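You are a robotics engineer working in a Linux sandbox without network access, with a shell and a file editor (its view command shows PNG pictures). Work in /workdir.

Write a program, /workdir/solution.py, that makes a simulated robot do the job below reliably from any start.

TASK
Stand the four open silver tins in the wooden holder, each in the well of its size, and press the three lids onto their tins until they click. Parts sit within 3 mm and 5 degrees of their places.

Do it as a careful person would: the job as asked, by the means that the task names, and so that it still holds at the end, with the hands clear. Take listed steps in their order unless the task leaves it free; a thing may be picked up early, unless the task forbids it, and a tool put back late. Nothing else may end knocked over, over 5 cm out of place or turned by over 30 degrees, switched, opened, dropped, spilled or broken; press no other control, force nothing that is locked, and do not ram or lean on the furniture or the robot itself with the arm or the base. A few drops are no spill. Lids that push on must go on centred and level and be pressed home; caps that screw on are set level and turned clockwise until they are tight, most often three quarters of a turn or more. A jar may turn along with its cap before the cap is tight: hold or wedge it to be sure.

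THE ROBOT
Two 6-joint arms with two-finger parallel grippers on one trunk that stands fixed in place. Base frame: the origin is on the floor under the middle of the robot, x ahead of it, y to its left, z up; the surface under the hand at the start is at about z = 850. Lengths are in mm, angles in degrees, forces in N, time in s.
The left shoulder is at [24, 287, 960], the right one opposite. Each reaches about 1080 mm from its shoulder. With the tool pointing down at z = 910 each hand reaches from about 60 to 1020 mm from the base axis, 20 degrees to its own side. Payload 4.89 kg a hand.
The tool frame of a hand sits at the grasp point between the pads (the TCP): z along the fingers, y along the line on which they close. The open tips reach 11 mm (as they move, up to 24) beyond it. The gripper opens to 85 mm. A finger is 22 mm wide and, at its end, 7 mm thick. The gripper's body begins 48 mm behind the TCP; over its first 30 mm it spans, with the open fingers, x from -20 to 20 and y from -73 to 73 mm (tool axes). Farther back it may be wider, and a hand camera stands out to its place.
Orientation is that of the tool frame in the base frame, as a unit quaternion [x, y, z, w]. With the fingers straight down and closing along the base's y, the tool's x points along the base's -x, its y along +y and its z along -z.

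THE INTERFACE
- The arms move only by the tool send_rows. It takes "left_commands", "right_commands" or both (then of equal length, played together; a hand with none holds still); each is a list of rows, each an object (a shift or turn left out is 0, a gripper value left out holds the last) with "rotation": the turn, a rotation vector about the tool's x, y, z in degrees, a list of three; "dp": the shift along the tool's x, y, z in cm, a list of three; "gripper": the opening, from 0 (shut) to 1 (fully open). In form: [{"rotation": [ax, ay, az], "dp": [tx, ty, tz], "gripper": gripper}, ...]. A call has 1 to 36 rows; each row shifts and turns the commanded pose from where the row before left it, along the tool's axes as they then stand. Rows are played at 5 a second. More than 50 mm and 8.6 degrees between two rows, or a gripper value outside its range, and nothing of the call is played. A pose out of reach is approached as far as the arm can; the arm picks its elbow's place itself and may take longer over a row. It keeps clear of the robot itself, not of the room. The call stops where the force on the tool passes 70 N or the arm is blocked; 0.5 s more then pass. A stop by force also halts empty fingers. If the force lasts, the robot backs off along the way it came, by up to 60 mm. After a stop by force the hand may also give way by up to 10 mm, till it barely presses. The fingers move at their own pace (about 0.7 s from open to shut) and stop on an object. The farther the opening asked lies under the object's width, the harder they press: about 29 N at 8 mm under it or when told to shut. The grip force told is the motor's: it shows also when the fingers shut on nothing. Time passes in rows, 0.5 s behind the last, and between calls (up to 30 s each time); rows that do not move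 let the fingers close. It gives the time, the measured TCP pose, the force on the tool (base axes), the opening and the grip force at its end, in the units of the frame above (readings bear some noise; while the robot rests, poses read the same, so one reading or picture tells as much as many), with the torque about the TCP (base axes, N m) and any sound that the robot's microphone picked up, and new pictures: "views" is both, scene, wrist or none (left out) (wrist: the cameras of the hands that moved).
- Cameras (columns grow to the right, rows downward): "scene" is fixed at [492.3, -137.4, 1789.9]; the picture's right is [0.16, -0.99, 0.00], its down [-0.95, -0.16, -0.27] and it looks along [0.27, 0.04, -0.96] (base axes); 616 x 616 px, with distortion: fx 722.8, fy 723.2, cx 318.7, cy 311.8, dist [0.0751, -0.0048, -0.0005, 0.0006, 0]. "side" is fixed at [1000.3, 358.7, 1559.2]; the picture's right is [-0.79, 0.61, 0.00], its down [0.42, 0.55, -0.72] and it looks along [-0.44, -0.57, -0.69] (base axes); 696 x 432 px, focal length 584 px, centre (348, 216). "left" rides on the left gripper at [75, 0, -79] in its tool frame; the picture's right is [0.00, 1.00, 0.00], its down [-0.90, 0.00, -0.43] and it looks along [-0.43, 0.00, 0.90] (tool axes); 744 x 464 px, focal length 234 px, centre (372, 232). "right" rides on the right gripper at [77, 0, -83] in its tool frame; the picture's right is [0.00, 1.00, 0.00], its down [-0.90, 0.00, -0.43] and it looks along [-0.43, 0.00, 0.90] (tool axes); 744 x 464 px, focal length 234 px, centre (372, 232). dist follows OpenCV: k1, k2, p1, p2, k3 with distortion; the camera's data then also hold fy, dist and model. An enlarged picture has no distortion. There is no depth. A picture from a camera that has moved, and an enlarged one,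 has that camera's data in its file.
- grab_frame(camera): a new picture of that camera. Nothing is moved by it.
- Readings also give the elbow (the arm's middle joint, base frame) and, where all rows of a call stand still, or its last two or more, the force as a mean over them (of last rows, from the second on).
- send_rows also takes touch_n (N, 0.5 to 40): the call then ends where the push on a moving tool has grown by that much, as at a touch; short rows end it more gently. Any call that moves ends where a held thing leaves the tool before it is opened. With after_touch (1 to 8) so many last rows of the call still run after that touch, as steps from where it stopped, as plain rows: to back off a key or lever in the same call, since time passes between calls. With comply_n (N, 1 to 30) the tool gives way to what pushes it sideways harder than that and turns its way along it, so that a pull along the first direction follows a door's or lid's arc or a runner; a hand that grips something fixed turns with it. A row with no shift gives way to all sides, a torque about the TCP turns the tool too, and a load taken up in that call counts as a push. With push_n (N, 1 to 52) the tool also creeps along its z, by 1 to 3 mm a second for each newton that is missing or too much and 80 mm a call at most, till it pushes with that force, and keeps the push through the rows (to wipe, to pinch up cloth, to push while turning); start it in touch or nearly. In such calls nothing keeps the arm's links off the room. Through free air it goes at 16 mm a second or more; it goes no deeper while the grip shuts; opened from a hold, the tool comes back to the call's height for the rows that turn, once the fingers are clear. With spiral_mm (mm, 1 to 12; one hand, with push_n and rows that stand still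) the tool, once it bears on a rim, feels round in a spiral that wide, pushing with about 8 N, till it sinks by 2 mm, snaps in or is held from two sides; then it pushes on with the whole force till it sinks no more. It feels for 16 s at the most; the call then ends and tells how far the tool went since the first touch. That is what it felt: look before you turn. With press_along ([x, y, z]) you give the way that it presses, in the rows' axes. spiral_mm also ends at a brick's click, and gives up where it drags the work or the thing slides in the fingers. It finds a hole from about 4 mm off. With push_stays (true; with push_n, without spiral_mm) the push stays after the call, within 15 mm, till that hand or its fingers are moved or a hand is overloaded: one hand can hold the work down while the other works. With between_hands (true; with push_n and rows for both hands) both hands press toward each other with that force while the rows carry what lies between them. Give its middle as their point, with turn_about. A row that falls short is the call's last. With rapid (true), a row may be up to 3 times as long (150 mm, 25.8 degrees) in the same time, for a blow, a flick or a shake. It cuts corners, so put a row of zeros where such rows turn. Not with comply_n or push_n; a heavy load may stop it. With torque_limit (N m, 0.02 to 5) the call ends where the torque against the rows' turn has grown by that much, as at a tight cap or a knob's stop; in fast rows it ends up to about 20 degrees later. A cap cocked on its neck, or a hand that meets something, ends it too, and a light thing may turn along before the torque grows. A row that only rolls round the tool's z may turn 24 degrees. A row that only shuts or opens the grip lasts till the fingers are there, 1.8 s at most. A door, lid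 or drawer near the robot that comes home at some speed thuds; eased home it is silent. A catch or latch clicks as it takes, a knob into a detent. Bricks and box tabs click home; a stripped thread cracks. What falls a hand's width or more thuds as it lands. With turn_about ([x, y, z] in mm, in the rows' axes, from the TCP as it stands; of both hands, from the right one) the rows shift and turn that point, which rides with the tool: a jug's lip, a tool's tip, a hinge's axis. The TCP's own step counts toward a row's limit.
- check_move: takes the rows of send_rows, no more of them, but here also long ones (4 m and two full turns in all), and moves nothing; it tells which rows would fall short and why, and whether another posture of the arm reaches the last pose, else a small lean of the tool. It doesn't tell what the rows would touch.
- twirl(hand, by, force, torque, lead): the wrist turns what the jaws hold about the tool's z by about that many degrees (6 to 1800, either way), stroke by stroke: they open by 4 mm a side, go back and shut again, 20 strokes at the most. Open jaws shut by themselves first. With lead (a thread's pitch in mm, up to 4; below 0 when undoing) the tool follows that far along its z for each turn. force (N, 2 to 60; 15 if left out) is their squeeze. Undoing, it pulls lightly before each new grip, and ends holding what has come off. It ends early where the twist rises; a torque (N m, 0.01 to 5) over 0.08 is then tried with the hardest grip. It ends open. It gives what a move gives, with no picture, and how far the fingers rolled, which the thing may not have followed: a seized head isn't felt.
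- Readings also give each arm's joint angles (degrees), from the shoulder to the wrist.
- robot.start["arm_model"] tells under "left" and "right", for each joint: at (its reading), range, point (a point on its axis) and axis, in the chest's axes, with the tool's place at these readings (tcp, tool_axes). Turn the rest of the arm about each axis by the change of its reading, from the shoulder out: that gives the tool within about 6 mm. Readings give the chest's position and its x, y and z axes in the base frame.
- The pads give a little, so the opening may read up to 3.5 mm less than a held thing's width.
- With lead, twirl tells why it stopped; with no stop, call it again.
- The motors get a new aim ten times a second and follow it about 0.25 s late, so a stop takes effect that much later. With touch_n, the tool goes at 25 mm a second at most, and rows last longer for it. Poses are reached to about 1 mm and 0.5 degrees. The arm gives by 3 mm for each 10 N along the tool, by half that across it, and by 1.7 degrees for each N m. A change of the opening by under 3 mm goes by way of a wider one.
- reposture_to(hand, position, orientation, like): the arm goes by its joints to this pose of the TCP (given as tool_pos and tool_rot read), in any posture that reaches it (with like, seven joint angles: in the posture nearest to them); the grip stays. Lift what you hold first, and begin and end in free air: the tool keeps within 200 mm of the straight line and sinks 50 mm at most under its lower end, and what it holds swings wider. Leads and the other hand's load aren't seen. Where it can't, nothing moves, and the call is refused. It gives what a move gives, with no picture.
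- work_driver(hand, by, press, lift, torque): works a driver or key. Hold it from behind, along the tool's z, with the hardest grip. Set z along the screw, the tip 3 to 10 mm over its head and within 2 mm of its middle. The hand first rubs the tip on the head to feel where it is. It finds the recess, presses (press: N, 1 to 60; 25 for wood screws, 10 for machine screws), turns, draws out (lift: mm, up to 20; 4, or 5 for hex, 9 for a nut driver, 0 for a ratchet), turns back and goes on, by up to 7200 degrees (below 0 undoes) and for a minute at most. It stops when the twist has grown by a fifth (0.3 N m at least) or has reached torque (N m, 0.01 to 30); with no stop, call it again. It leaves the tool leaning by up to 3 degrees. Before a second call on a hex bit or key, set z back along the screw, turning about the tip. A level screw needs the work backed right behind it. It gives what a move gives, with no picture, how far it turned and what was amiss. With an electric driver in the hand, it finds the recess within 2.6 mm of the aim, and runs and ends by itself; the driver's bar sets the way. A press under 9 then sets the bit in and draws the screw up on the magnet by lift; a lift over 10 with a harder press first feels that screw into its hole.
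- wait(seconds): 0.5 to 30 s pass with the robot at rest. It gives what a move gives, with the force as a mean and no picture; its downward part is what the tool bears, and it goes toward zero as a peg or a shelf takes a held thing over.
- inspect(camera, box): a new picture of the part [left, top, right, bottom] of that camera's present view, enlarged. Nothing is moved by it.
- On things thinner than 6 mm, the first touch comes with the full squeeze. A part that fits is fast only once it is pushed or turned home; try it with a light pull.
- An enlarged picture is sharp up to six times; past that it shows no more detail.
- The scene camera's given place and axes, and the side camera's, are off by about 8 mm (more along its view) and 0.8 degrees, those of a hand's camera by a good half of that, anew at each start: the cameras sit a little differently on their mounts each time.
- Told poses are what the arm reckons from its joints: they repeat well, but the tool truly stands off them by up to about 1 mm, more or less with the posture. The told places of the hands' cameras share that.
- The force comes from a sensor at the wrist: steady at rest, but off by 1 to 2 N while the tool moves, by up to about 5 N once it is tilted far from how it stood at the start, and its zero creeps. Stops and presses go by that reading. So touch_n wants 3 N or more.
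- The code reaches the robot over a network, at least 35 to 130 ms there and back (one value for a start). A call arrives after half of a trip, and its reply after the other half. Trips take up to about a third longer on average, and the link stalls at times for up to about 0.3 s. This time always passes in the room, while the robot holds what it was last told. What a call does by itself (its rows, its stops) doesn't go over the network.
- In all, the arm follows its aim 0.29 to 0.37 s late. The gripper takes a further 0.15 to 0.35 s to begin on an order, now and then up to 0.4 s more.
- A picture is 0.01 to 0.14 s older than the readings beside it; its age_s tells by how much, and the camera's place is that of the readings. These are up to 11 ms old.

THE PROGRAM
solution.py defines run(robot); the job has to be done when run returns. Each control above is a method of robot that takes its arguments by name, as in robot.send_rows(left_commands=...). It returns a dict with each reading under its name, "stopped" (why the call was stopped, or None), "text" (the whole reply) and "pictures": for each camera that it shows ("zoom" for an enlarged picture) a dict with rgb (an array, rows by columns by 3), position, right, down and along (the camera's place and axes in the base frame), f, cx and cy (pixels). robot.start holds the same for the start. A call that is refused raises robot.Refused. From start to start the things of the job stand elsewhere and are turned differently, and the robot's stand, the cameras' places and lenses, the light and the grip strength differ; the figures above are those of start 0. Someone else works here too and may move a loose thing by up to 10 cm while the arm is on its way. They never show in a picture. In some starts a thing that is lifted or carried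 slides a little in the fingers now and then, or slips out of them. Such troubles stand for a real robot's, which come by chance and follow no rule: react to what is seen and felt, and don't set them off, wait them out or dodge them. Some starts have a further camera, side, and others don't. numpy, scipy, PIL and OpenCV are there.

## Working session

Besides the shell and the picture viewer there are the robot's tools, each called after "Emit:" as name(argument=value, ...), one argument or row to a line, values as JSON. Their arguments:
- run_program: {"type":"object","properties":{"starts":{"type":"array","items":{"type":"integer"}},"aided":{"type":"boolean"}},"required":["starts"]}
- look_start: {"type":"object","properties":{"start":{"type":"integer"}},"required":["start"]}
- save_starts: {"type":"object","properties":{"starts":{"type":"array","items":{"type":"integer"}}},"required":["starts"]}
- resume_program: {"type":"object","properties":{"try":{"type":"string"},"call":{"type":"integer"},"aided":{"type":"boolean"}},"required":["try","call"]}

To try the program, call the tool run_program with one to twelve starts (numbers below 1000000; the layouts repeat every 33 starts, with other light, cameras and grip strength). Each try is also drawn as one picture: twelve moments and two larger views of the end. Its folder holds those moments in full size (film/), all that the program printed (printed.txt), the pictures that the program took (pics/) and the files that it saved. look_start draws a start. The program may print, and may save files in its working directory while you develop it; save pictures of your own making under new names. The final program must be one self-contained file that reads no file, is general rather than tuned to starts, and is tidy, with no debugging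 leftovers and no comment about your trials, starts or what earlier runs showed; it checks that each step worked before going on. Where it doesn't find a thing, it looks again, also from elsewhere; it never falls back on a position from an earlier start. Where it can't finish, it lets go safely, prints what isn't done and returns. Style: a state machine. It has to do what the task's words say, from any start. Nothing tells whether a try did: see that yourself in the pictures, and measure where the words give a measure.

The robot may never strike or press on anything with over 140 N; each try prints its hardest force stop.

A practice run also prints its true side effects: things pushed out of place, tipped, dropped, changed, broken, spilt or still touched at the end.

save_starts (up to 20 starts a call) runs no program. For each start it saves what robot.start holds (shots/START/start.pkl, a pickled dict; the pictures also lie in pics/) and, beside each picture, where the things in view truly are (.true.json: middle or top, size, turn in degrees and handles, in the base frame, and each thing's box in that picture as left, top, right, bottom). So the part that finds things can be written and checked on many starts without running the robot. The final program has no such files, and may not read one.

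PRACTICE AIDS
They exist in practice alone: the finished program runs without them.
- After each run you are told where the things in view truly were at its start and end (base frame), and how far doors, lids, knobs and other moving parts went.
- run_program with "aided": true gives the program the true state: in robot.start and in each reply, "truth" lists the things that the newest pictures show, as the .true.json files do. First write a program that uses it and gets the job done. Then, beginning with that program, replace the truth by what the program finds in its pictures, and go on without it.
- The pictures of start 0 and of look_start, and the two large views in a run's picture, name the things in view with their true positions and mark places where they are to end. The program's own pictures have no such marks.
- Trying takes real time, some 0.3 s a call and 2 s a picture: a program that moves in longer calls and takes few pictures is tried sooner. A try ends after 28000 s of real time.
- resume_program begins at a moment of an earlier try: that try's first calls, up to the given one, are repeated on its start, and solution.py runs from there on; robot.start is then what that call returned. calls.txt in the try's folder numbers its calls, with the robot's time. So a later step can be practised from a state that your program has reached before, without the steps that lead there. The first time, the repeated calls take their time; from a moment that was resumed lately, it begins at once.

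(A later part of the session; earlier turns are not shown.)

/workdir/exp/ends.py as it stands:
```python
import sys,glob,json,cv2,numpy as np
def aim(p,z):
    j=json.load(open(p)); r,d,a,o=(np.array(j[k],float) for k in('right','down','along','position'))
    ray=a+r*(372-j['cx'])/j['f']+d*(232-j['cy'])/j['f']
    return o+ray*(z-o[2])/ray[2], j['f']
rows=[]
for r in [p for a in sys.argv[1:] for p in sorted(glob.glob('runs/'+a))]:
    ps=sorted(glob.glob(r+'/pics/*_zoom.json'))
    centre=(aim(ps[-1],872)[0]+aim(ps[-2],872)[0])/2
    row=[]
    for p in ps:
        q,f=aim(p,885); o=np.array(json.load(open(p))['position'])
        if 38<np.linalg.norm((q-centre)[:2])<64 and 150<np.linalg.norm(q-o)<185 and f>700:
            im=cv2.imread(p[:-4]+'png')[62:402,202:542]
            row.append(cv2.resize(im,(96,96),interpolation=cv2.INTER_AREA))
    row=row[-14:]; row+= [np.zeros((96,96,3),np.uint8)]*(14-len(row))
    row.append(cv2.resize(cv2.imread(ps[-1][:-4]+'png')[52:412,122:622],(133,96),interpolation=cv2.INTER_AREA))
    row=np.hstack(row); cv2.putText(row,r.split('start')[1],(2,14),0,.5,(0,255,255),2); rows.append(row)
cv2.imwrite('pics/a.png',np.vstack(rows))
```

Emit:
run_program(
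  starts=[156,157,158,159,160,161,162,163,164,165,174,177],
)

```text
start 156: the program ran to its end; ended at 350 s after 222 calls; force stops 0; side effects: none; picture: runs/034_start156/film.png
truly, at the start (base frame, mm): tiny silver tin middle [719.0, -324.0, 873.0], turned 145.0 degrees; small silver tin middle [830.0, -223.0, 873.0], turned 54.0 degrees; silver disc tin middle [761.0, -200.0, 871.0], turned 160.0 degrees; large silver tin middle [805.0, -332.0, 874.0], turned -152.0 degrees; tiny silver lid middle [640.0, -105.0, 855.0], turned -90.0 degrees; small silver lid middle [641.0, -41.0, 855.0], turned -89.0 degrees; large silver lid middle [644.0, 36.0, 855.0], turned -93.0 degrees; pick-up magnet middle [640.0, 120.0, 872.0], turned -90.0 degrees; kitchen scale tare button middle [664.0, 195.0, 869.0], slid to -0.0 (shut 0.0, open 2.0); glass bowl middle [699.0, -434.0, 890.0], turned -90.0 degrees; small binder clip lever middle [702.0, -444.0, 879.0], turned to -0.0 degrees (shut 0.0, open 160.0); small binder clip jaw middle [698.0, -439.0, 874.0], turned to -0.0 degrees (shut 0.0, open 38.0); small binder clip lever middle [702.0, -443.0, 876.0], turned to -0.0 degrees (shut 0.0, open 160.0); small binder clip middle [698.0, -438.0, 872.0], turned -109.0 degrees; small binder clip jaw middle [719.0, -447.0, 879.0], turned to -0.0 degrees (shut 0.0, open 38.0); small binder clip middle [719.0, -447.0, 877.0], turned 77.0 degrees
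truly, at the end (base frame, mm): tiny silver tin middle [740.0, 30.0, 874.0], turned 115.0 degrees; small silver tin middle [740.0, -42.0, 874.0], turned 64.0 degrees; silver disc tin middle [810.0, 31.0, 873.0], turned 167.0 degrees; large silver tin middle [811.0, -42.0, 876.0], turned -112.0 degrees; tiny silver lid middle [740.0, 30.0, 881.0], turned -110.0 degrees; small silver lid middle [740.0, -42.0, 881.0], turned -79.0 degrees; large silver lid middle [811.0, -42.0, 884.0], turned -133.0 degrees; aa battery middle [637.0, 550.0, 857.0], turned -82.0 degrees; cell tester middle [669.0, 425.0, 862.0], turned -90.0 degrees; cell tester test button middle [690.0, 394.0, 876.0], slid to -0.0 (shut 0.0, open 5.0); glass bowl middle [699.0, -434.0, 890.0], turned -90.0 degrees; small binder clip jaw middle [698.0, -439.0, 874.0], turned to -0.0 degrees (shut 0.0, open 38.0); small binder clip lever middle [702.0, -444.0, 879.0], turned to -0.0 degrees (shut 0.0, open 160.0); small binder clip middle [698.0, -438.0, 872.0], turned -109.0 degrees; small binder clip lever middle [702.0, -443.0, 876.0], turned to -0.0 degrees (shut 0.0, open 160.0); aa battery middle [672.0, 555.0, 857.0], turned -95.0 degrees
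truly, parts that move: kitchen scale tare button slides from 0 (shut) to 2 (open) mm: -0 at the start, -0 to -0 on the way, -0 at the end; small binder clip lever turns from 0 (shut) to 160 (open) degrees: -0 at the start, -0 to -0 on the way, -0 at the end; small binder clip jaw turns from 0 (shut) to 38 (open) degrees: -0 at the start, -0 to -0 on the way, -0 at the end; small binder clip lever turns from 0 (shut) to 160 (open) degrees: -0 at the start, -0 to -0 on the way, -0 at the end; small binder clip jaw turns from 0 (shut) to 38 (open) degrees: -0 at the start, -0 to -0 on the way, -0 at the end; cell tester test button slides from 0 (shut) to 5 (open) mm: -0 at the start, -0 to -0 on the way, -0 at the end; small binder clip jaw turns from 0 (shut) to 38 (open) degrees: -0 at the start, -0 to -0 on the way, -0 at the end; small binder clip lever turns from 0 (shut) to 160 (open) degrees: -0 at the start, -0 to -0 on the way, -0 at the end
pick (medium tin): the medium tin isn't where it was expected
All four tins stand in their wells, and the lids are on.

start 157: the program ran to its end; ended at 351 s after 212 calls; force stops 0; side effects: none; picture: runs/034_start157/film.png
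truly, at the start (base frame, mm): tiny silver tin middle [764.0, -215.0, 873.0], turned -67.0 degrees; small silver tin middle [852.0, -139.0, 873.0], turned 35.0 degrees; silver disc tin middle [760.0, -103.0, 871.0], turned 71.0 degrees; large silver tin middle [857.0, -227.0, 874.0], turned 114.0 degrees; tiny silver lid middle [690.0, -5.0, 855.0], turned -90.0 degrees; small silver lid middle [685.0, 53.0, 855.0], turned -52.0 degrees; large silver lid middle [692.0, 127.0, 855.0], turned -101.0 degrees; pick-up magnet middle [690.0, 220.0, 872.0], turned -90.0 degrees; kitchen scale tare button middle [714.0, 295.0, 869.0], slid to -0.0 (shut 0.0, open 2.0); kitchen scale middle [800.0, 350.0, 859.0], turned -90.0 degrees; cell tester test button middle [740.0, 494.0, 876.0], slid to -0.0 (shut 0.0, open 5.0); wooden disc holder middle [825.0, 95.0, 861.0], turned -90.0 degrees; glass bowl middle [749.0, -334.0, 890.0], turned -90.0 degrees; small binder clip lever middle [752.0, -344.0, 879.0], turned to -0.0 degrees (shut 0.0, open 160.0); small binder clip jaw middle [748.0, -339.0, 874.0], turned to -0.0 degrees (shut 0.0, open 38.0); small binder clip middle [748.0, -339.0, 872.0], turned -109.0 degrees
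truly, at the end (base frame, mm): tiny silver tin middle [790.0, 130.0, 874.0], turned -38.0 degrees; small silver tin middle [790.0, 58.0, 874.0], turned 45.0 degrees; silver disc tin middle [861.0, 130.0, 873.0], turned 91.0 degrees; large silver tin middle [862.0, 60.0, 876.0], turned 165.0 degrees; tiny silver lid middle [790.0, 130.0, 881.0], turned -71.0 degrees; small silver lid middle [790.0, 58.0, 881.0], turned -62.0 degrees; large silver lid middle [862.0, 60.0, 884.0], turned -81.0 degrees; cell tester test button middle [740.0, 494.0, 876.0], slid to -0.0 (shut 0.0, open 5.0); cell tester middle [719.0, 525.0, 862.0], turned -90.0 degrees; kitchen scale tare button middle [714.0, 295.0, 869.0], slid to -0.0 (shut 0.0, open 2.0); glass bowl middle [749.0, -334.0, 890.0], turned -90.0 degrees; small binder clip lever middle [752.0, -344.0, 879.0], turned to -0.0 degrees (shut 0.0, open 160.0); small binder clip jaw middle [748.0, -339.0, 874.0], turned to -0.0 degrees (shut 0.0, open 38.0); pick-up magnet middle [690.0, 220.0, 872.0], turned -90.0 degrees; small binder clip middle [748.0, -339.0, 872.0], turned -109.0 degrees; small binder clip lever middle [752.0, -344.0, 876.0], turned to -0.0 degrees (shut 0.0, open 160.0)
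truly, parts that move: kitchen scale tare button slides from 0 (shut) to 2 (open) mm: -0 at the start, -0 to -0 on the way, -0 at the end; cell tester test button slides from 0 (shut) to 5 (open) mm: -0 at the start, -0 to -0 on the way, -0 at the end; small binder clip lever turns from 0 (shut) to 160 (open) degrees: -0 at the start, -0 to -0 on the way, -0 at the end; small binder clip jaw turns from 0 (shut) to 38 (open) degrees: -0 at the start, -0 to -0 on the way, -0 at the end; small binder clip jaw turns from 0 (shut) to 38 (open) degrees: -0 at the start, -0 to -0 on the way, -0 at the end; small binder clip lever turns from 0 (shut) to 160 (open) degrees: -0 at the start, -0 to -0 on the way, -0 at the end; small binder clip lever turns from 0 (shut) to 160 (open) degrees: -0 at the start, -0 to -0 on the way, -0 at the end; small binder clip jaw turns from 0 (shut) to 38 (open) degrees: -0 at the start, -0 to -0 on the way, -0 at the end
All four tins stand in their wells, and the lids are on.

start 158: the program ran to its end; ended at 409 s after 234 calls; force stops 0; side effects: none; picture: runs/034_start158/film.png
truly, at the start (base frame, mm): tiny silver tin middle [670.0, -250.0, 863.0], turned 90.0 degrees; small silver tin middle [886.0, -183.0, 873.0], turned -98.0 degrees; silver disc tin middle [761.0, -159.0, 871.0], turned 43.0 degrees; large silver tin middle [855.0, -292.0, 874.0], turned -117.0 degrees; tiny silver lid middle [682.0, -38.0, 855.0], turned 69.0 degrees; small silver lid middle [677.0, 22.0, 855.0], turned -43.0 degrees; large silver lid middle [698.0, 107.0, 855.0], turned -94.0 degrees; pick-up magnet middle [690.0, 170.0, 872.0], turned -90.0 degrees; glass bowl middle [749.0, -384.0, 890.0], turned -90.0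 degrees; small binder clip jaw middle [748.0, -389.0, 874.0], turned to -0.0 degrees (shut 0.0, open 38.0); small binder clip lever middle [752.0, -394.0, 879.0], turned to -0.0 degrees (shut 0.0, open 160.0); small binder clip middle [748.0, -389.0, 872.0], turned -109.0 degrees; small binder clip lever middle [752.0, -394.0, 876.0], turned to -0.0 degrees (shut 0.0, open 160.0); kitchen scale tare button middle [714.0, 245.0, 869.0], slid to -0.0 (shut 0.0, open 2.0); small binder clip jaw middle [769.0, -398.0, 879.0], turned to -0.0 degrees (shut 0.0, open 38.0); small binder clip middle [769.0, -398.0, 877.0], turned 77.0 degrees
truly, at the end (base frame, mm): tiny silver tin middle [790.0, 81.0, 874.0], turned 179.0 degrees; small silver tin middle [790.0, 8.0, 874.0], turned -88.0 degrees; silver disc tin middle [861.0, 80.0, 873.0], turned 64.0 degrees; large silver tin middle [862.0, 8.0, 876.0], turned -77.0 degrees; tiny silver lid middle [790.0, 81.0, 881.0], turned 109.0 degrees; small silver lid middle [790.0, 8.0, 881.0], turned -3.0 degrees; large silver lid middle [862.0, 8.0, 884.0], turned -74.0 degrees; cell tester middle [719.0, 475.0, 862.0], turned -90.0 degrees; glass bowl middle [749.0, -384.0, 890.0], turned -90.0 degrees; aa battery middle [687.0, 600.0, 857.0], turned -82.0 degrees; small binder clip jaw middle [748.0, -389.0, 874.0], turned to -0.0 degrees (shut 0.0, open 38.0); small binder clip lever middle [752.0, -394.0, 879.0], turned to -0.0 degrees (shut 0.0, open 160.0); small binder clip middle [748.0, -389.0, 872.0], turned -109.0 degrees; small binder clip lever middle [752.0, -394.0, 876.0], turned to -0.0 degrees (shut 0.0, open 160.0); small binder clip jaw middle [769.0, -398.0, 879.0], turned to -0.0 degrees (shut 0.0, open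 38.0); small binder clip middle [769.0, -398.0, 877.0], turned 77.0 degrees
truly, parts that move: small binder clip jaw turns from 0 (shut) to 38 (open) degrees: -0 at the start, -0 to -0 on the way, -0 at the end; small binder clip lever turns from 0 (shut) to 160 (open) degrees: -0 at the start, -0 to -0 on the way, -0 at the end; small binder clip lever turns from 0 (shut) to 160 (open) degrees: -0 at the start, -0 to -0 on the way, -0 at the end; kitchen scale tare button slides from 0 (shut) to 2 (open) mm: -0 at the start, -0 to -0 on the way, -0 at the end; small binder clip jaw turns from 0 (shut) to 38 (open) degrees: -0 at the start, -0 to -0 on the way, -0 at the end; cell tester test button slides from 0 (shut) to 5 (open) mm: -0 at the start, -0 to -0 on the way, -0 at the end; small binder clip jaw turns from 0 (shut) to 38 (open) degrees: -0 at the start, -0 to -0 on the way, -0 at the end; small binder clip lever turns from 0 (shut) to 160 (open) degrees: -0 at the start, -0 to -0 on the way, -0 at the end
All four tins stand in their wells, and the lids are on.

start 159: the program ran to its end; ended at 336 s after 212 calls; force stops 0; side effects: none; picture: runs/034_start159/film.png
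truly, at the start (base frame, mm): tiny silver tin middle [727.0, -251.0, 873.0], turned 93.0 degrees; small silver tin middle [843.0, -229.0, 873.0], turned -124.0 degrees; silver disc tin middle [783.0, -228.0, 871.0], turned -92.0 degrees; large silver tin middle [828.0, -316.0, 874.0], turned -92.0 degrees; tiny silver lid middle [683.0, -103.0, 855.0], turned -85.0 degrees; small silver lid middle [687.0, -34.0, 855.0], turned -84.0 degrees; large silver lid middle [691.0, 37.0, 855.0], turned -97.0 degrees; pick-up magnet middle [690.0, 120.0, 872.0], turned -90.0 degrees; kitchen scale tare button middle [714.0, 195.0, 869.0], slid to -0.0 (shut 0.0, open 2.0); kitchen scale middle [800.0, 250.0, 859.0], turned -90.0 degrees; glass bowl middle [738.0, -432.0, 890.0], turned -92.0 degrees; cell tester test button middle [740.0, 394.0, 876.0], slid to -0.0 (shut 0.0, open 5.0); small binder clip jaw middle [736.0, -436.0, 874.0], turned to -0.0 degrees (shut 0.0, open 38.0); small binder clip lever middle [741.0, -442.0, 879.0], turned to -0.0 degrees (shut 0.0, open 160.0); small binder clip middle [736.0, -436.0, 872.0], turned -111.0 degrees; wooden disc holder middle [825.0, -5.0, 861.0], turned -90.0 degrees
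truly, at the end (base frame, mm): tiny silver tin middle [791.0, 29.0, 874.0], turned 114.0 degrees; small silver tin middle [791.0, -41.0, 874.0], turned -104.0 degrees; silver disc tin middle [862.0, 29.0, 873.0], turned -82.0 degrees; large silver tin middle [862.0, -41.0, 876.0], turned -52.0 degrees; tiny silver lid middle [791.0, 29.0, 881.0], turned -74.0 degrees; small silver lid middle [791.0, -41.0, 881.0], turned -94.0 degrees; large silver lid middle [862.0, -41.0, 884.0], turned -117.0 degrees; aa battery middle [687.0, 550.0, 857.0], turned -82.0 degrees; glass bowl middle [738.0, -432.0, 890.0], turned -92.0 degrees; cell tester middle [719.0, 425.0, 862.0], turned -90.0 degrees; small binder clip jaw middle [736.0, -436.0, 874.0], turned to -0.0 degrees (shut 0.0, open 38.0); small binder clip lever middle [741.0, -442.0, 879.0], turned to -0.0 degrees (shut 0.0, open 160.0); small binder clip middle [736.0, -436.0, 872.0], turned -111.0 degrees; cell tester test button middle [740.0, 394.0, 876.0], slid to -0.0 (shut 0.0, open 5.0); small binder clip jaw middle [757.0, -446.0, 879.0], turned to -0.0 degrees (shut 0.0, open 38.0); aa battery middle [722.0, 555.0, 857.0], turned -95.0 degrees
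truly, parts that move: kitchen scale tare button slides from 0 (shut) to 2 (open) mm: -0 at the start, -0 to -0 on the way, -0 at the end; cell tester test button slides from 0 (shut) to 5 (open) mm: -0 at the start, -0 to -0 on the way, -0 at the end; small binder clip jaw turns from 0 (shut) to 38 (open) degrees: -0 at the start, -0 to -0 on the way, -0 at the end; small binder clip lever turns from 0 (shut) to 160 (open) degrees: -0 at the start, -0 to -0 on the way, -0 at the end; small binder clip jaw turns from 0 (shut) to 38 (open) degrees: -0 at the start, -0 to -0 on the way, -0 at the end; small binder clip jaw turns from 0 (shut) to 38 (open) degrees: -0 at the start, -0 to -0 on the way, -0 at the end; bend of the ribbon cable turns from -80 (shut) to 80 (open) degrees: 0 at the start, 0 to 0 on the way, 0 at the end; blue binder clip lever turns from 0 (shut) to 160 (open) degrees: -0 at the start, -0 to -0 on the way, -0 at the end
All four tins stand in their wells, and the lids are on.

start 160: the program ran to its end; ended at 358 s after 211 calls; force stops 0; side effects: none; picture: runs/034_start160/film.png
truly, at the start (base frame, mm): tiny silver tin middle [778.0, -175.0, 873.0], turned 85.0 degrees; small silver tin middle [919.0, -163.0, 873.0], turned -92.0 degrees; silver disc tin middle [851.0, -159.0, 871.0], turned -142.0 degrees; large silver tin middle [893.0, -326.0, 874.0], turned -86.0 degrees; tiny silver lid middle [717.0, -37.0, 855.0], turned -44.0 degrees; small silver lid middle [755.0, 20.0, 855.0], turned -91.0 degrees; large silver lid middle [744.0, 99.0, 855.0], turned -107.0 degrees; pick-up magnet middle [740.0, 170.0, 872.0], turned -90.0 degrees; kitchen scale tare button middle [764.0, 245.0, 869.0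], slid to -0.0 (shut 0.0, open 2.0); glass bowl middle [791.0, -378.0, 890.0], turned -92.0 degrees; small binder clip jaw middle [789.0, -383.0, 874.0], turned to -0.0 degrees (shut 0.0, open 38.0); small binder clip middle [789.0, -382.0, 872.0], turned -111.0 degrees; small binder clip lever middle [794.0, -388.0, 879.0], turned to -0.0 degrees (shut 0.0, open 160.0); small binder clip jaw middle [810.0, -392.0, 879.0], turned to -0.0 degrees (shut 0.0, open 38.0)
truly, at the end (base frame, mm): tiny silver tin middle [841.0, 81.0, 874.0], turned 94.0 degrees; small silver tin middle [840.0, 9.0, 874.0], turned -82.0 degrees; silver disc tin middle [912.0, 82.0, 873.0], turned -122.0 degrees; large silver tin middle [911.0, 8.0, 876.0], turned -56.0 degrees; tiny silver lid middle [841.0, 81.0, 881.0], turned -34.0 degrees; small silver lid middle [840.0, 9.0, 881.0], turned -82.0 degrees; large silver lid middle [911.0, 8.0, 884.0], turned -86.0 degrees; cell tester middle [769.0, 475.0, 862.0], turned -90.0 degrees; glass bowl middle [791.0, -378.0, 890.0], turned -92.0 degrees; cell tester test button middle [790.0, 444.0, 876.0], slid to -0.0 (shut 0.0, open 5.0); aa battery middle [737.0, 600.0, 857.0], turned -82.0 degrees; small binder clip jaw middle [789.0, -383.0, 874.0], turned to -0.0 degrees (shut 0.0, open 38.0); small binder clip lever middle [794.0, -388.0, 879.0], turned to -0.0 degrees (shut 0.0, open 160.0); small binder clip middle [789.0, -382.0, 872.0], turned -111.0 degrees
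truly, parts that move: kitchen scale tare button slides from 0 (shut) to 2 (open) mm: -0 at the start, -0 to -0 on the way, -0 at the end; small binder clip jaw turns from 0 (shut) to 38 (open) degrees: -0 at the start, -0 to -0 on the way, -0 at the end; small binder clip lever turns from 0 (shut) to 160 (open) degrees: -0 at the start, -0 to -0 on the way, -0 at the end; small binder clip jaw turns from 0 (shut) to 38 (open) degrees: -0 at the start, -0 to -0 on the way, -0 at the end; cell tester test button slides from 0 (shut) to 5 (open) mm: -0 at the start, -0 to -0 on the way, -0 at the end; small binder clip jaw turns from 0 (shut) to 38 (open) degrees: -0 at the start, -0 to -0 on the way, -0 at the end; bend of the ribbon cable turns from -80 (shut) to 80 (open) degrees: 0 at the start, 0 to 0 on the way, 0 at the end; small binder clip lever turns from 0 (shut) to 160 (open) degrees: -0 at the start, -0 to -0 on the way, -0 at the end
All four tins stand in their wells, and the lids are on.

start 161: the program ran to its end; ended at 381 s after 230 calls; force stops 0; side effects: none; picture: runs/034_start161/film.png
truly, at the start (base frame, mm): tiny silver tin middle [667.0, -213.0, 873.0], turned -79.0 degrees; small silver tin middle [792.0, -142.0, 873.0], turned -153.0 degrees; silver disc tin middle [728.0, -145.0, 871.0], turned -127.0 degrees; large silver tin middle [818.0, -310.0, 874.0], turned -14.0 degrees; tiny silver lid middle [646.0, -38.0, 855.0], turned 143.0 degrees; small silver lid middle [640.0, 20.0, 855.0], turned -90.0 degrees; large silver lid middle [631.0, 83.0, 855.0], turned -91.0 degrees; pick-up magnet middle [640.0, 170.0, 872.0], turned -90.0 degrees; kitchen scale tare button middle [664.0, 245.0, 869.0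], slid to -0.0 (shut 0.0, open 2.0); glass bowl middle [699.0, -384.0, 890.0], turned -90.0 degrees; small binder clip jaw middle [698.0, -389.0, 874.0], turned to -0.0 degrees (shut 0.0, open 38.0); small binder clip lever middle [702.0, -394.0, 879.0], turned to -0.0 degrees (shut 0.0, open 160.0); small binder clip middle [698.0, -388.0, 872.0], turned -109.0 degrees; small binder clip lever middle [702.0, -393.0, 876.0], turned to -0.0 degrees (shut 0.0, open 160.0); small binder clip jaw middle [719.0, -397.0, 879.0], turned to -0.0 degrees (shut 0.0, open 38.0); kitchen scale middle [750.0, 300.0, 859.0], turned -90.0 degrees
truly, at the end (base frame, mm): tiny silver tin middle [740.0, 82.0, 874.0], turned -59.0 degrees; small silver tin middle [740.0, 8.0, 874.0], turned -143.0 degrees; silver disc tin middle [811.0, 82.0, 873.0], turned -117.0 degrees; large silver tin middle [812.0, 9.0, 876.0], turned 27.0 degrees; tiny silver lid middle [740.0, 82.0, 881.0], turned 147.0 degrees; small silver lid middle [740.0, 8.0, 881.0], turned -60.0 degrees; large silver lid middle [812.0, 9.0, 884.0], turned -132.0 degrees; cell tester middle [669.0, 475.0, 862.0], turned -90.0 degrees; cell tester test button middle [690.0, 444.0, 876.0], slid to -0.0 (shut 0.0, open 5.0); glass bowl middle [699.0, -384.0, 890.0], turned -90.0 degrees; small binder clip lever middle [702.0, -394.0, 879.0], turned to -0.0 degrees (shut 0.0, open 160.0); small binder clip jaw middle [698.0, -389.0, 874.0], turned to -0.0 degrees (shut 0.0, open 38.0); small binder clip middle [698.0, -388.0, 872.0], turned -109.0 degrees; small binder clip lever middle [702.0, -393.0, 876.0], turned to -0.0 degrees (shut 0.0, open 160.0); aa battery middle [637.0, 600.0, 857.0], turned -82.0 degrees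; small binder clip jaw middle [719.0, -397.0, 879.0], turned to -0.0 degrees (shut 0.0, open 38.0)
truly, parts that move: kitchen scale tare button slides from 0 (shut) to 2 (open) mm: -0 at the start, -0 to -0 on the way, -0 at the end; small binder clip jaw turns from 0 (shut) to 38 (open) degrees: -0 at the start, -0 to -0 on the way, -0 at the end; small binder clip lever turns from 0 (shut) to 160 (open) degrees: -0 at the start, -0 to -0 on the way, -0 at the end; small binder clip lever turns from 0 (shut) to 160 (open) degrees: -0 at the start, -0 to -0 on the way, -0 at the end; small binder clip jaw turns from 0 (shut) to 38 (open) degrees: -0 at the start, -0 to -0 on the way, -0 at the end; cell tester test button slides from 0 (shut) to 5 (open) mm: -0 at the start, -0 to -0 on the way, -0 at the end; small binder clip lever turns from 0 (shut) to 160 (open) degrees: -0 at the start, -0 to -0 on the way, -0 at the end; small binder clip jaw turns from 0 (shut) to 38 (open) degrees: -0 at the start, -0 to -0 on the way, -0 at the end
pick (tiny lid): the fingers hold something 0 mm wide
All four tins stand in their wells, and the lids are on.

start 162: the program ran to its end; ended at 368 s after 214 calls; force stops 0; side effects: none; picture: runs/034_start162/film.png
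truly, at the start (base frame, mm): tiny silver tin middle [770.0, -123.0, 873.0], turned 88.0 degrees; small silver tin middle [942.0, -101.0, 873.0], turned -164.0 degrees; silver disc tin middle [834.0, -101.0, 871.0], turned -35.0 degrees; large silver tin middle [885.0, -215.0, 874.0], turned -90.0 degrees; tiny silver lid middle [715.0, 0.0, 855.0], turned -86.0 degrees; small silver lid middle [730.0, 59.0, 855.0], turned -91.0 degrees; large silver lid middle [725.0, 145.0, 855.0], turned -64.0 degrees; pick-up magnet middle [740.0, 220.0, 872.0], turned -90.0 degrees; kitchen scale tare button middle [764.0, 295.0, 869.0], slid to -0.0 (shut 0.0, open 2.0); glass bowl middle [799.0, -334.0, 890.0], turned -90.0 degrees; small binder clip jaw middle [798.0, -339.0, 874.0], turned to -0.0 degrees (shut 0.0, open 38.0); small binder clip lever middle [802.0, -344.0, 879.0], turned to -0.0 degrees (shut 0.0, open 160.0); kitchen scale middle [850.0, 350.0, 859.0], turned -90.0 degrees; cell tester test button middle [790.0, 494.0, 876.0], slid to -0.0 (shut 0.0, open 5.0)
truly, at the end (base frame, mm): tiny silver tin middle [840.0, 131.0, 874.0], turned 108.0 degrees; small silver tin middle [840.0, 58.0, 874.0], turned -153.0 degrees; silver disc tin middle [911.0, 130.0, 873.0], turned -16.0 degrees; large silver tin middle [912.0, 59.0, 876.0], turned -50.0 degrees; tiny silver lid middle [840.0, 131.0, 881.0], turned -96.0 degrees; small silver lid middle [840.0, 58.0, 881.0], turned -31.0 degrees; large silver lid middle [912.0, 59.0, 884.0], turned -104.0 degrees; cell tester middle [769.0, 525.0, 862.0], turned -90.0 degrees; kitchen scale tare button middle [764.0, 295.0, 869.0], slid to -0.0 (shut 0.0, open 2.0); pick-up magnet middle [740.0, 220.0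, 872.0], turned -90.0 degrees; glass bowl middle [799.0, -334.0, 890.0], turned -90.0 degrees
truly, parts that move: kitchen scale tare button slides from 0 (shut) to 2 (open) mm: -0 at the start, -0 to -0 on the way, -0 at the end; small binder clip jaw turns from 0 (shut) to 38 (open) degrees: -0 at the start, -0 to -0 on the way, -0 at the end; small binder clip lever turns from 0 (shut) to 160 (open) degrees: -0 at the start, -0 to -0 on the way, -0 at the end; cell tester test button slides from 0 (shut) to 5 (open) mm: -0 at the start, -0 to -0 on the way, -0 at the end; small binder clip jaw turns from 0 (shut) to 38 (open) degrees: -0 at the start, -0 to -0 on the way, -0 at the end; small binder clip jaw turns from 0 (shut) to 38 (open) degrees: -0 at the start, -0 to -0 on the way, -0 at the end; bend of the ribbon cable turns from -80 (shut) to 80 (open) degrees: 0 at the start, 0 to 0 on the way, 0 at the end; bend of the ribbon cable turns from -80 (shut) to 80 (open) degrees: 0 at the start, 0 to 0 on the way, 0 at the end
All four tins stand in their wells, and the lids are on.

start 163: the program ran to its end; ended at 371 s after 210 calls; force stops 0; side effects: none; picture: runs/034_start163/film.png
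truly, at the start (base frame, mm): tiny silver tin middle [796.0, -241.0, 873.0], turned -141.0 degrees; small silver tin middle [896.0, -92.0, 873.0], turned -179.0 degrees; silver disc tin middle [837.0, -128.0, 871.0], turned -90.0 degrees; large silver tin middle [916.0, -246.0, 874.0], turned -160.0 degrees; tiny silver lid middle [723.0, -2.0, 855.0], turned -102.0 degrees; small silver lid middle [739.0, 68.0, 855.0], turned -76.0 degrees; large silver lid middle [734.0, 141.0, 855.0], turned -176.0 degrees; glass bowl middle [799.0, -334.0, 890.0], turned -90.0 degrees; small binder clip lever middle [802.0, -344.0, 879.0], turned to -0.0 degrees (shut 0.0, open 160.0); small binder clip jaw middle [798.0, -339.0, 874.0], turned to -0.0 degrees (shut 0.0, open 38.0); small binder clip middle [798.0, -339.0, 872.0], turned -109.0 degrees; small binder clip lever middle [802.0, -344.0, 876.0], turned to -0.0 degrees (shut 0.0, open 160.0); small binder clip jaw middle [819.0, -348.0, 879.0], turned to -0.0 degrees (shut 0.0, open 38.0); small binder clip middle [819.0, -348.0, 877.0], turned 77.0 degrees; pick-up magnet middle [740.0, 220.0, 872.0], turned -90.0 degrees; plywood base board middle [919.0, -195.0, 856.0], turned -85.0 degrees
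truly, at the end (base frame, mm): tiny silver tin middle [840.0, 130.0, 874.0], turned -41.0 degrees; small silver tin middle [840.0, 58.0, 874.0], turned -169.0 degrees; silver disc tin middle [911.0, 130.0, 873.0], turned -70.0 degrees; large silver tin middle [912.0, 59.0, 876.0], turned -110.0 degrees; tiny silver lid middle [840.0, 130.0, 881.0], turned -102.0 degrees; small silver lid middle [840.0, 58.0, 881.0], turned -86.0 degrees; large silver lid middle [912.0, 59.0, 884.0], turned -156.0 degrees; cell tester middle [769.0, 525.0, 862.0], turned -90.0 degrees; kitchen scale tare button middle [764.0, 295.0, 869.0], slid to -0.0 (shut 0.0, open 2.0); glass bowl middle [799.0, -334.0, 890.0], turned -90.0 degrees; pick-up magnet middle [740.0, 220.0, 872.0], turned -90.0 degrees
truly, parts that move: small binder clip lever turns from 0 (shut) to 160 (open) degrees: -0 at the start, -0 to -0 on the way, -0 at the end; small binder clip jaw turns from 0 (shut) to 38 (open) degrees: -0 at the start, -0 to -0 on the way, -0 at the end; small binder clip lever turns from 0 (shut) to 160 (open) degrees: -0 at the start, -0 to -0 on the way, -0 at the end; small binder clip jaw turns from 0 (shut) to 38 (open) degrees: -0 at the start, -0 to -0 on the way, -0 at the end; kitchen scale tare button slides from 0 (shut) to 2 (open) mm: -0 at the start, -0 to -0 on the way, -0 at the end; small binder clip lever turns from 0 (shut) to 160 (open) degrees: -0 at the start, -0 to -0 on the way, -0 at the end; small binder clip lever turns from 0 (shut) to 160 (open) degrees: -0 at the start, -0 to -0 on the way, -0 at the end; small binder clip lever turns from 0 (shut) to 160 (open) degrees: -0 at the start, -0 to -0 on the way, -0 at the end
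All four tins stand in their wells, and the lids are on.

start 164: the program ran to its end; ended at 384 s after 230 calls; force stops 0; side effects: none; picture: runs/034_start164/film.png
truly, at the start (base frame, mm): tiny silver tin middle [765.0, -83.0, 873.0], turned -93.0 degrees; small silver tin middle [902.0, -51.0, 873.0], turned 117.0 degrees; silver disc tin middle [837.0, -78.0, 871.0], turned -90.0 degrees; large silver tin middle [911.0, -224.0, 874.0], turned -64.0 degrees; tiny silver lid middle [717.0, 37.0, 855.0], turned -90.0 degrees; small silver lid middle [725.0, 108.0, 855.0], turned -60.0 degrees; large silver lid middle [753.0, 201.0, 855.0], turned -84.0 degrees; glass bowl middle [799.0, -284.0, 890.0], turned -90.0 degrees; small binder clip lever middle [802.0, -294.0, 879.0], turned to -0.0 degrees (shut 0.0, open 160.0); small binder clip jaw middle [798.0, -289.0, 874.0], turned to -0.0 degrees (shut 0.0, open 38.0); small binder clip middle [798.0, -289.0, 872.0], turned -109.0 degrees; small binder clip jaw middle [819.0, -298.0, 879.0], turned to -0.0 degrees (shut 0.0, open 38.0); pick-up magnet middle [740.0, 270.0, 872.0], turned -90.0 degrees; tied cable bundle middle [907.0, -382.0, 861.0], turned -90.0 degrees; plywood base board middle [919.0, -145.0, 856.0], turned -85.0 degrees; kitchen scale tare button middle [764.0, 345.0, 869.0], slid to -0.0 (shut 0.0, open 2.0)
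truly, at the end (base frame, mm): tiny silver tin middle [840.0, 181.0, 874.0], turned -71.0 degrees; small silver tin middle [840.0, 109.0, 874.0], turned 128.0 degrees; silver disc tin middle [911.0, 181.0, 873.0], turned -80.0 degrees; large silver tin middle [912.0, 108.0, 876.0], turned -44.0 degrees; tiny silver lid middle [840.0, 181.0, 881.0], turned -90.0 degrees; small silver lid middle [840.0, 109.0, 881.0], turned -50.0 degrees; large silver lid middle [912.0, 108.0, 884.0], turned -54.0 degrees; kitchen scale tare button middle [764.0, 345.0, 869.0], slid to -0.0 (shut 0.0, open 2.0); pick-up magnet middle [740.0, 270.0, 872.0], turned -90.0 degrees; cell tester test button middle [790.0, 544.0, 876.0], slid to -0.0 (shut 0.0, open 5.0); cell tester middle [769.0, 575.0, 862.0], turned -90.0 degrees
truly, parts that move: small binder clip lever turns from 0 (shut) to 160 (open) degrees: -0 at the start, -0 to -0 on the way, -0 at the end; small binder clip jaw turns from 0 (shut) to 38 (open) degrees: -0 at the start, -0 to -0 on the way, -0 at the end; small binder clip jaw turns from 0 (shut) to 38 (open) degrees: -0 at the start, -0 to -0 on the way, -0 at the end; kitchen scale tare button slides from 0 (shut) to 2 (open) mm: -0 at the start, -0 to -0 on the way, -0 at the end; cell tester test button slides from 0 (shut) to 5 (open) mm: -0 at the start, -0 to -0 on the way, -0 at the end; bend of the ribbon cable turns from -80 (shut) to 80 (open) degrees: 0 at the start, 0 to 0 on the way, 0 at the end; small binder clip lever turns from 0 (shut) to 160 (open) degrees: -0 at the start, -0 to -0 on the way, -0 at the end; small binder clip lever turns from 0 (shut) to 160 (open) degrees: -0 at the start, -0 to -0 on the way, -0 at the end
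All four tins stand in their wells, and the lids are on.

start 165: the program ran to its end; ended at 657 s after 395 calls; force stops 0; side effects: none; picture: runs/034_start165/film.png
truly, at the start (base frame, mm): tiny silver tin middle [720.0, -321.0, 866.0], turned -80.0 degrees; small silver tin middle [909.0, -203.0, 873.0], turned -95.0 degrees; silver disc tin middle [806.0, -187.0, 871.0], turned 37.0 degrees; large silver tin middle [869.0, -288.0, 874.0], turned -28.0 degrees; tiny silver lid middle [740.0, -105.0, 855.0], turned -90.0 degrees; small silver lid middle [743.0, -39.0, 855.0], turned -75.0 degrees; large silver lid middle [746.0, 45.0, 855.0], turned -108.0 degrees; glass bowl middle [768.0, -410.0, 890.0], turned -95.0 degrees; small binder clip lever middle [771.0, -420.0, 879.0], turned to -0.0 degrees (shut 0.0, open 160.0); small binder clip jaw middle [767.0, -415.0, 874.0], turned to -0.0 degrees (shut 0.0, open 38.0); small binder clip middle [766.0, -414.0, 872.0], turned -115.0 degrees; small binder clip jaw middle [786.0, -425.0, 879.0], turned to -0.0 degrees (shut 0.0, open 38.0); pick-up magnet middle [740.0, 120.0, 872.0], turned -90.0 degrees; kitchen scale tare button middle [764.0, 195.0, 869.0], slid to -0.0 (shut 0.0, open 2.0); tied cable bundle middle [907.0, -532.0, 861.0], turned -90.0 degrees; plywood base board middle [900.0, -283.0, 856.0], turned -90.0 degrees
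truly, at the end (base frame, mm): tiny silver tin middle [841.0, 32.0, 874.0], turned -94.0 degrees; small silver tin middle [841.0, -41.0, 874.0], turned -86.0 degrees; silver disc tin middle [912.0, 30.0, 873.0], turned 52.0 degrees; large silver tin middle [913.0, -41.0, 876.0], turned 1.0 degrees; tiny silver lid middle [841.0, 32.0, 881.0], turned -70.0 degrees; small silver lid middle [841.0, -41.0, 881.0], turned 72.0 degrees; large silver lid middle [913.0, -41.0, 884.0], turned -118.0 degrees; cell tester spring contact middle [736.0, 455.0, 869.0], slid to -0.0 (shut 0.0, open 1.0); glass bowl middle [768.0, -410.0, 890.0], turned -95.0 degrees; aa battery middle [737.0, 550.0, 857.0], turned -82.0 degrees; small binder clip jaw middle [767.0, -415.0, 874.0], turned to -0.0 degrees (shut 0.0, open 38.0); small binder clip lever middle [771.0, -420.0, 879.0], turned to -0.0 degrees (shut 0.0, open 160.0); cell tester middle [769.0, 425.0, 862.0], turned -90.0 degrees; small binder clip jaw middle [786.0, -425.0, 879.0], turned to -0.0 degrees (shut 0.0, open 38.0); cell tester test button middle [790.0, 394.0, 876.0], slid to -0.0 (shut 0.0, open 5.0); aa battery middle [772.0, 554.0, 857.0], turned -95.0 degrees
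truly, parts that move: small binder clip lever turns from 0 (shut) to 160 (open) degrees: -0 at the start, -0 to -0 on the way, -0 at the end; small binder clip jaw turns from 0 (shut) to 38 (open) degrees: -0 at the start, -0 to -0 on the way, -0 at the end; small binder clip jaw turns from 0 (shut) to 38 (open) degrees: -0 at the start, -0 to -0 on the way, -0 at the end; kitchen scale tare button slides from 0 (shut) to 2 (open) mm: -0 at the start, -0 to -0 on the way, -0 at the end; cell tester spring contact slides from 0 (shut) to 1 (open) mm: -0 at the start, -0 to -0 on the way, -0 at the end; cell tester test button slides from 0 (shut) to 5 (open) mm: -0 at the start, -0 to -0 on the way, -0 at the end; small binder clip jaw turns from 0 (shut) to 38 (open) degrees: -0 at the start, -0 to -0 on the way, -0 at the end; small binder clip lever turns from 0 (shut) to 160 (open) degrees: -0 at the start, -0 to -0 on the way, -0 at the end
pick (tiny tin): the tiny tin isn't where it was expected
pick (tiny tin): the tiny tin isn't where it was expected
pick (tiny tin): the tiny tin isn't where it was expected
pick (tiny tin): the tiny tin isn't where it was expected
verify (tiny tin): the tiny tin isn't where it was expected
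cap (small lid): it slipped out of the fingers
cap (small lid): it doesn't go onto its tin
set_down (small lid): it slipped out of the fingers
All four tins stand in their wells, and the lids are on.

start 174: the program ran to its end; ended at 435 s after 237 calls; force stops 0; side effects: none; picture: runs/034_start174/film.png
truly, at the start (base frame, mm): tiny silver tin middle [725.0, -258.0, 863.0], turned 94.0 degrees; small silver tin middle [930.0, -137.0, 873.0], turned 78.0 degrees; silver disc tin middle [842.0, -157.0, 871.0], turned 93.0 degrees; large silver tin middle [901.0, -246.0, 874.0], turned -108.0 degrees; tiny silver lid middle [717.0, -61.0, 855.0], turned -95.0 degrees; small silver lid middle [759.0, 8.0, 855.0], turned -104.0 degrees; large silver lid middle [727.0, 104.0, 855.0], turned -82.0 degrees; pick-up magnet middle [740.0, 170.0, 872.0], turned -90.0 degrees; kitchen scale tare button middle [764.0, 245.0, 869.0], slid to -0.0 (shut 0.0, open 2.0); glass bowl middle [799.0, -384.0, 890.0], turned -90.0 degrees; small binder clip lever middle [802.0, -394.0, 879.0], turned to -0.0 degrees (shut 0.0, open 160.0); small binder clip jaw middle [798.0, -389.0, 874.0], turned to -0.0 degrees (shut 0.0, open 38.0); small binder clip middle [798.0, -389.0, 872.0], turned -109.0 degrees; small binder clip jaw middle [819.0, -398.0, 879.0], turned to -0.0 degrees (shut 0.0, open 38.0); small binder clip middle [819.0, -398.0, 877.0], turned 77.0 degrees; kitchen scale middle [850.0, 300.0, 859.0], turned -90.0 degrees
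truly, at the end (base frame, mm): tiny silver tin middle [840.0, 81.0, 874.0], turned 83.0 degrees; small silver tin middle [840.0, 8.0, 874.0], turned 88.0 degrees; silver disc tin middle [911.0, 82.0, 873.0], turned 114.0 degrees; large silver tin middle [912.0, 8.0, 876.0], turned -77.0 degrees; tiny silver lid middle [840.0, 81.0, 881.0], turned -125.0 degrees; small silver lid middle [840.0, 8.0, 881.0], turned -84.0 degrees; large silver lid middle [912.0, 8.0, 884.0], turned -21.0 degrees; cell tester middle [769.0, 475.0, 862.0], turned -90.0 degrees; cell tester test button middle [790.0, 444.0, 876.0], slid to -0.0 (shut 0.0, open 5.0); aa battery middle [737.0, 600.0, 857.0], turned -82.0 degrees; glass bowl middle [799.0, -384.0, 890.0], turned -90.0 degrees; small binder clip jaw middle [798.0, -389.0, 874.0], turned to -0.0 degrees (shut 0.0, open 38.0); small binder clip middle [798.0, -389.0, 872.0], turned -109.0 degrees; small binder clip lever middle [802.0, -394.0, 879.0], turned to -0.0 degrees (shut 0.0, open 160.0)
truly, parts that move: kitchen scale tare button slides from 0 (shut) to 2 (open) mm: -0 at the start, -0 to -0 on the way, -0 at the end; small binder clip lever turns from 0 (shut) to 160 (open) degrees: -0 at the start, -0 to -0 on the way, -0 at the end; small binder clip jaw turns from 0 (shut) to 38 (open) degrees: -0 at the start, -0 to -0 on the way, -0 at the end; small binder clip jaw turns from 0 (shut) to 38 (open) degrees: -0 at the start, -0 to -0 on the way, -0 at the end; small binder clip jaw turns from 0 (shut) to 38 (open) degrees: -0 at the start, -0 to -0 on the way, -0 at the end; cell tester test button slides from 0 (shut) to 5 (open) mm: -0 at the start, -0 to -0 on the way, -0 at the end; small binder clip lever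 turns from 0 (shut) to 160 (open) degrees: -0 at the start, -0 to -0 on the way, -0 at the end; small binder clip lever turns from 0 (shut) to 160 (open) degrees: -0 at the start, -0 to -0 on the way, -0 at the end
All four tins stand in their wells, and the lids are on.

start 177: the program ran to its end; ended at 431 s after 253 calls; force stops 0; side effects: none; picture: runs/034_start177/film.png
truly, at the start (base frame, mm): tiny silver tin middle [712.0, -324.0, 863.0], turned -89.0 degrees; small silver tin middle [927.0, -219.0, 873.0], turned 33.0 degrees; silver disc tin middle [825.0, -190.0, 871.0], turned -90.0 degrees; large silver tin middle [892.0, -298.0, 874.0], turned -46.0 degrees; tiny silver lid middle [740.0, -105.0, 855.0], turned -90.0 degrees; small silver lid middle [726.0, -46.0, 855.0], turned 147.0 degrees; large silver lid middle [756.0, 37.0, 855.0], turned -88.0 degrees; pick-up magnet middle [740.0, 120.0, 872.0], turned -90.0 degrees; kitchen scale tare button middle [764.0, 195.0, 869.0], slid to -0.0 (shut 0.0, open 2.0); kitchen scale middle [850.0, 250.0, 859.0], turned -90.0 degrees; cell tester test button middle [790.0, 394.0, 876.0], slid to -0.0 (shut 0.0, open 5.0); wooden disc holder middle [875.0, -5.0, 861.0], turned -90.0 degrees; cell tester middle [769.0, 425.0, 862.0], turned -90.0 degrees
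truly, at the end (base frame, mm): tiny silver tin middle [840.0, 34.0, 874.0], turned -78.0 degrees; small silver tin middle [840.0, -38.0, 874.0], turned 52.0 degrees; silver disc tin middle [912.0, 34.0, 873.0], turned -80.0 degrees; large silver tin middle [911.0, -40.0, 876.0], turned 19.0 degrees; tiny silver lid middle [840.0, 34.0, 881.0], turned -50.0 degrees; small silver lid middle [840.0, -38.0, 881.0], turned 117.0 degrees; large silver lid middle [911.0, -40.0, 884.0], turned -47.0 degrees; aa battery middle [737.0, 550.0, 857.0], turned -82.0 degrees; glass bowl middle [779.0, -424.0, 890.0], turned -93.0 degrees; small binder clip jaw middle [778.0, -429.0, 874.0], turned to -0.0 degrees (shut 0.0, open 38.0); small binder clip middle [778.0, -428.0, 872.0], turned -112.0 degrees; small binder clip lever middle [782.0, -434.0, 879.0], turned to -0.0 degrees (shut 0.0, open 160.0); cell tester middle [769.0, 425.0, 862.0], turned -90.0 degrees; cell tester test button middle [790.0, 394.0, 876.0], slid to -0.0 (shut 0.0, open 5.0); small binder clip jaw middle [798.0, -438.0, 879.0], turned to -0.0 degrees (shut 0.0, open 38.0); aa battery middle [772.0, 554.0, 857.0], turned -95.0 degrees
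truly, parts that move: kitchen scale tare button slides from 0 (shut) to 2 (open) mm: -0 at the start, -0 to -0 on the way, -0 at the end; cell tester test button slides from 0 (shut) to 5 (open) mm: -0 at the start, -0 to -0 on the way, -0 at the end; small binder clip jaw turns from 0 (shut) to 38 (open) degrees: -0 at the start, -0 to -0 on the way, -0 at the end; small binder clip lever turns from 0 (shut) to 160 (open) degrees: -0 at the start, -0 to -0 on the way, -0 at the end; small binder clip jaw turns from 0 (shut) to 38 (open) degrees: -0 at the start, -0 to -0 on the way, -0 at the end; small binder clip jaw turns from 0 (shut) to 38 (open) degrees: -0 at the start, -0 to -0 on the way, -0 at the end; small binder clip lever turns from 0 (shut) to 160 (open) degrees: -0 at the start, -0 to -0 on the way, -0 at the end; small binder clip lever turns from 0 (shut) to 160 (open) degrees: -0 at the start, -0 to -0 on the way, -0 at the end
seat (tiny tin): it slipped out of the fingers
All four tins stand in their wells, and the lids are on.
```

```bash
cd /workdir; python3 exp/ends.py '034_*'; cat runs/034_start165/printed.txt | tail -12; grep -n zoom runs/034_start165/calls.txt | head -5; head -c 900 runs/034_start165/calls.txt; ls runs/034_start165/pics | wc -l
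```

```text
pick (tiny tin): the tiny tin isn't where it was expected
pick (tiny tin): the tiny tin isn't where it was expected
pick (tiny tin): the tiny tin isn't where it was expected
pick (tiny tin): the tiny tin isn't where it was expected
verify (tiny tin): the tiny tin isn't where it was expected
cap (small lid): it slipped out of the fingers
cap (small lid): it doesn't go onto its tin
set_down (small lid): it slipped out of the fingers
All four tins stand in their wells, and the lids are on.
1 2.5 s send_rows
2 2.5 s inspect
3 4.6 s send_rows
4 6.9 s send_rows
5 6.9 s inspect
6 9.0 s send_rows
7 12.3 s send_rows
8 12.4 s inspect
9 14.7 s send_rows
10 14.8 s inspect
11 19.7 s send_rows
12 23.0 s send_rows
13 23.1 s inspect
14 24.6 s send_rows
15 24.6 s inspect
16 28.0 s send_rows
17 28.1 s inspect
18 29.6 s send_rows
19 29.6 s inspect
20 35.8 s send_rows
21 38.4 s send_rows
22 38.5 s inspect
23 40.0 s send_rows
24 40.1 s inspect
25 43.2 s send_rows
26 44.4 s send_rows
27 44.5 s inspect
28 45.8 s send_rows
29 47.4 s send_rows
30 49.3 s send_rows
31 49.4 s inspect
32 50.9 s send_rows
33 50.9 s inspect
34 53.5 s send_rows
35 53.5 s inspect
36 55.0 s send_rows
37 55.1 s inspect
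38 58.2 s send_rows
39 59.5 s send_rows
40 59.5 s inspect
41 61.0 s send_rows
42 62.7 s send_rows
43 64.6 s send_rows
44 64.7 s inspect
45 66.2 s send_rows
46 66.3 s inspect
47 68.9 s send_rows
48 68.9 s i232
```

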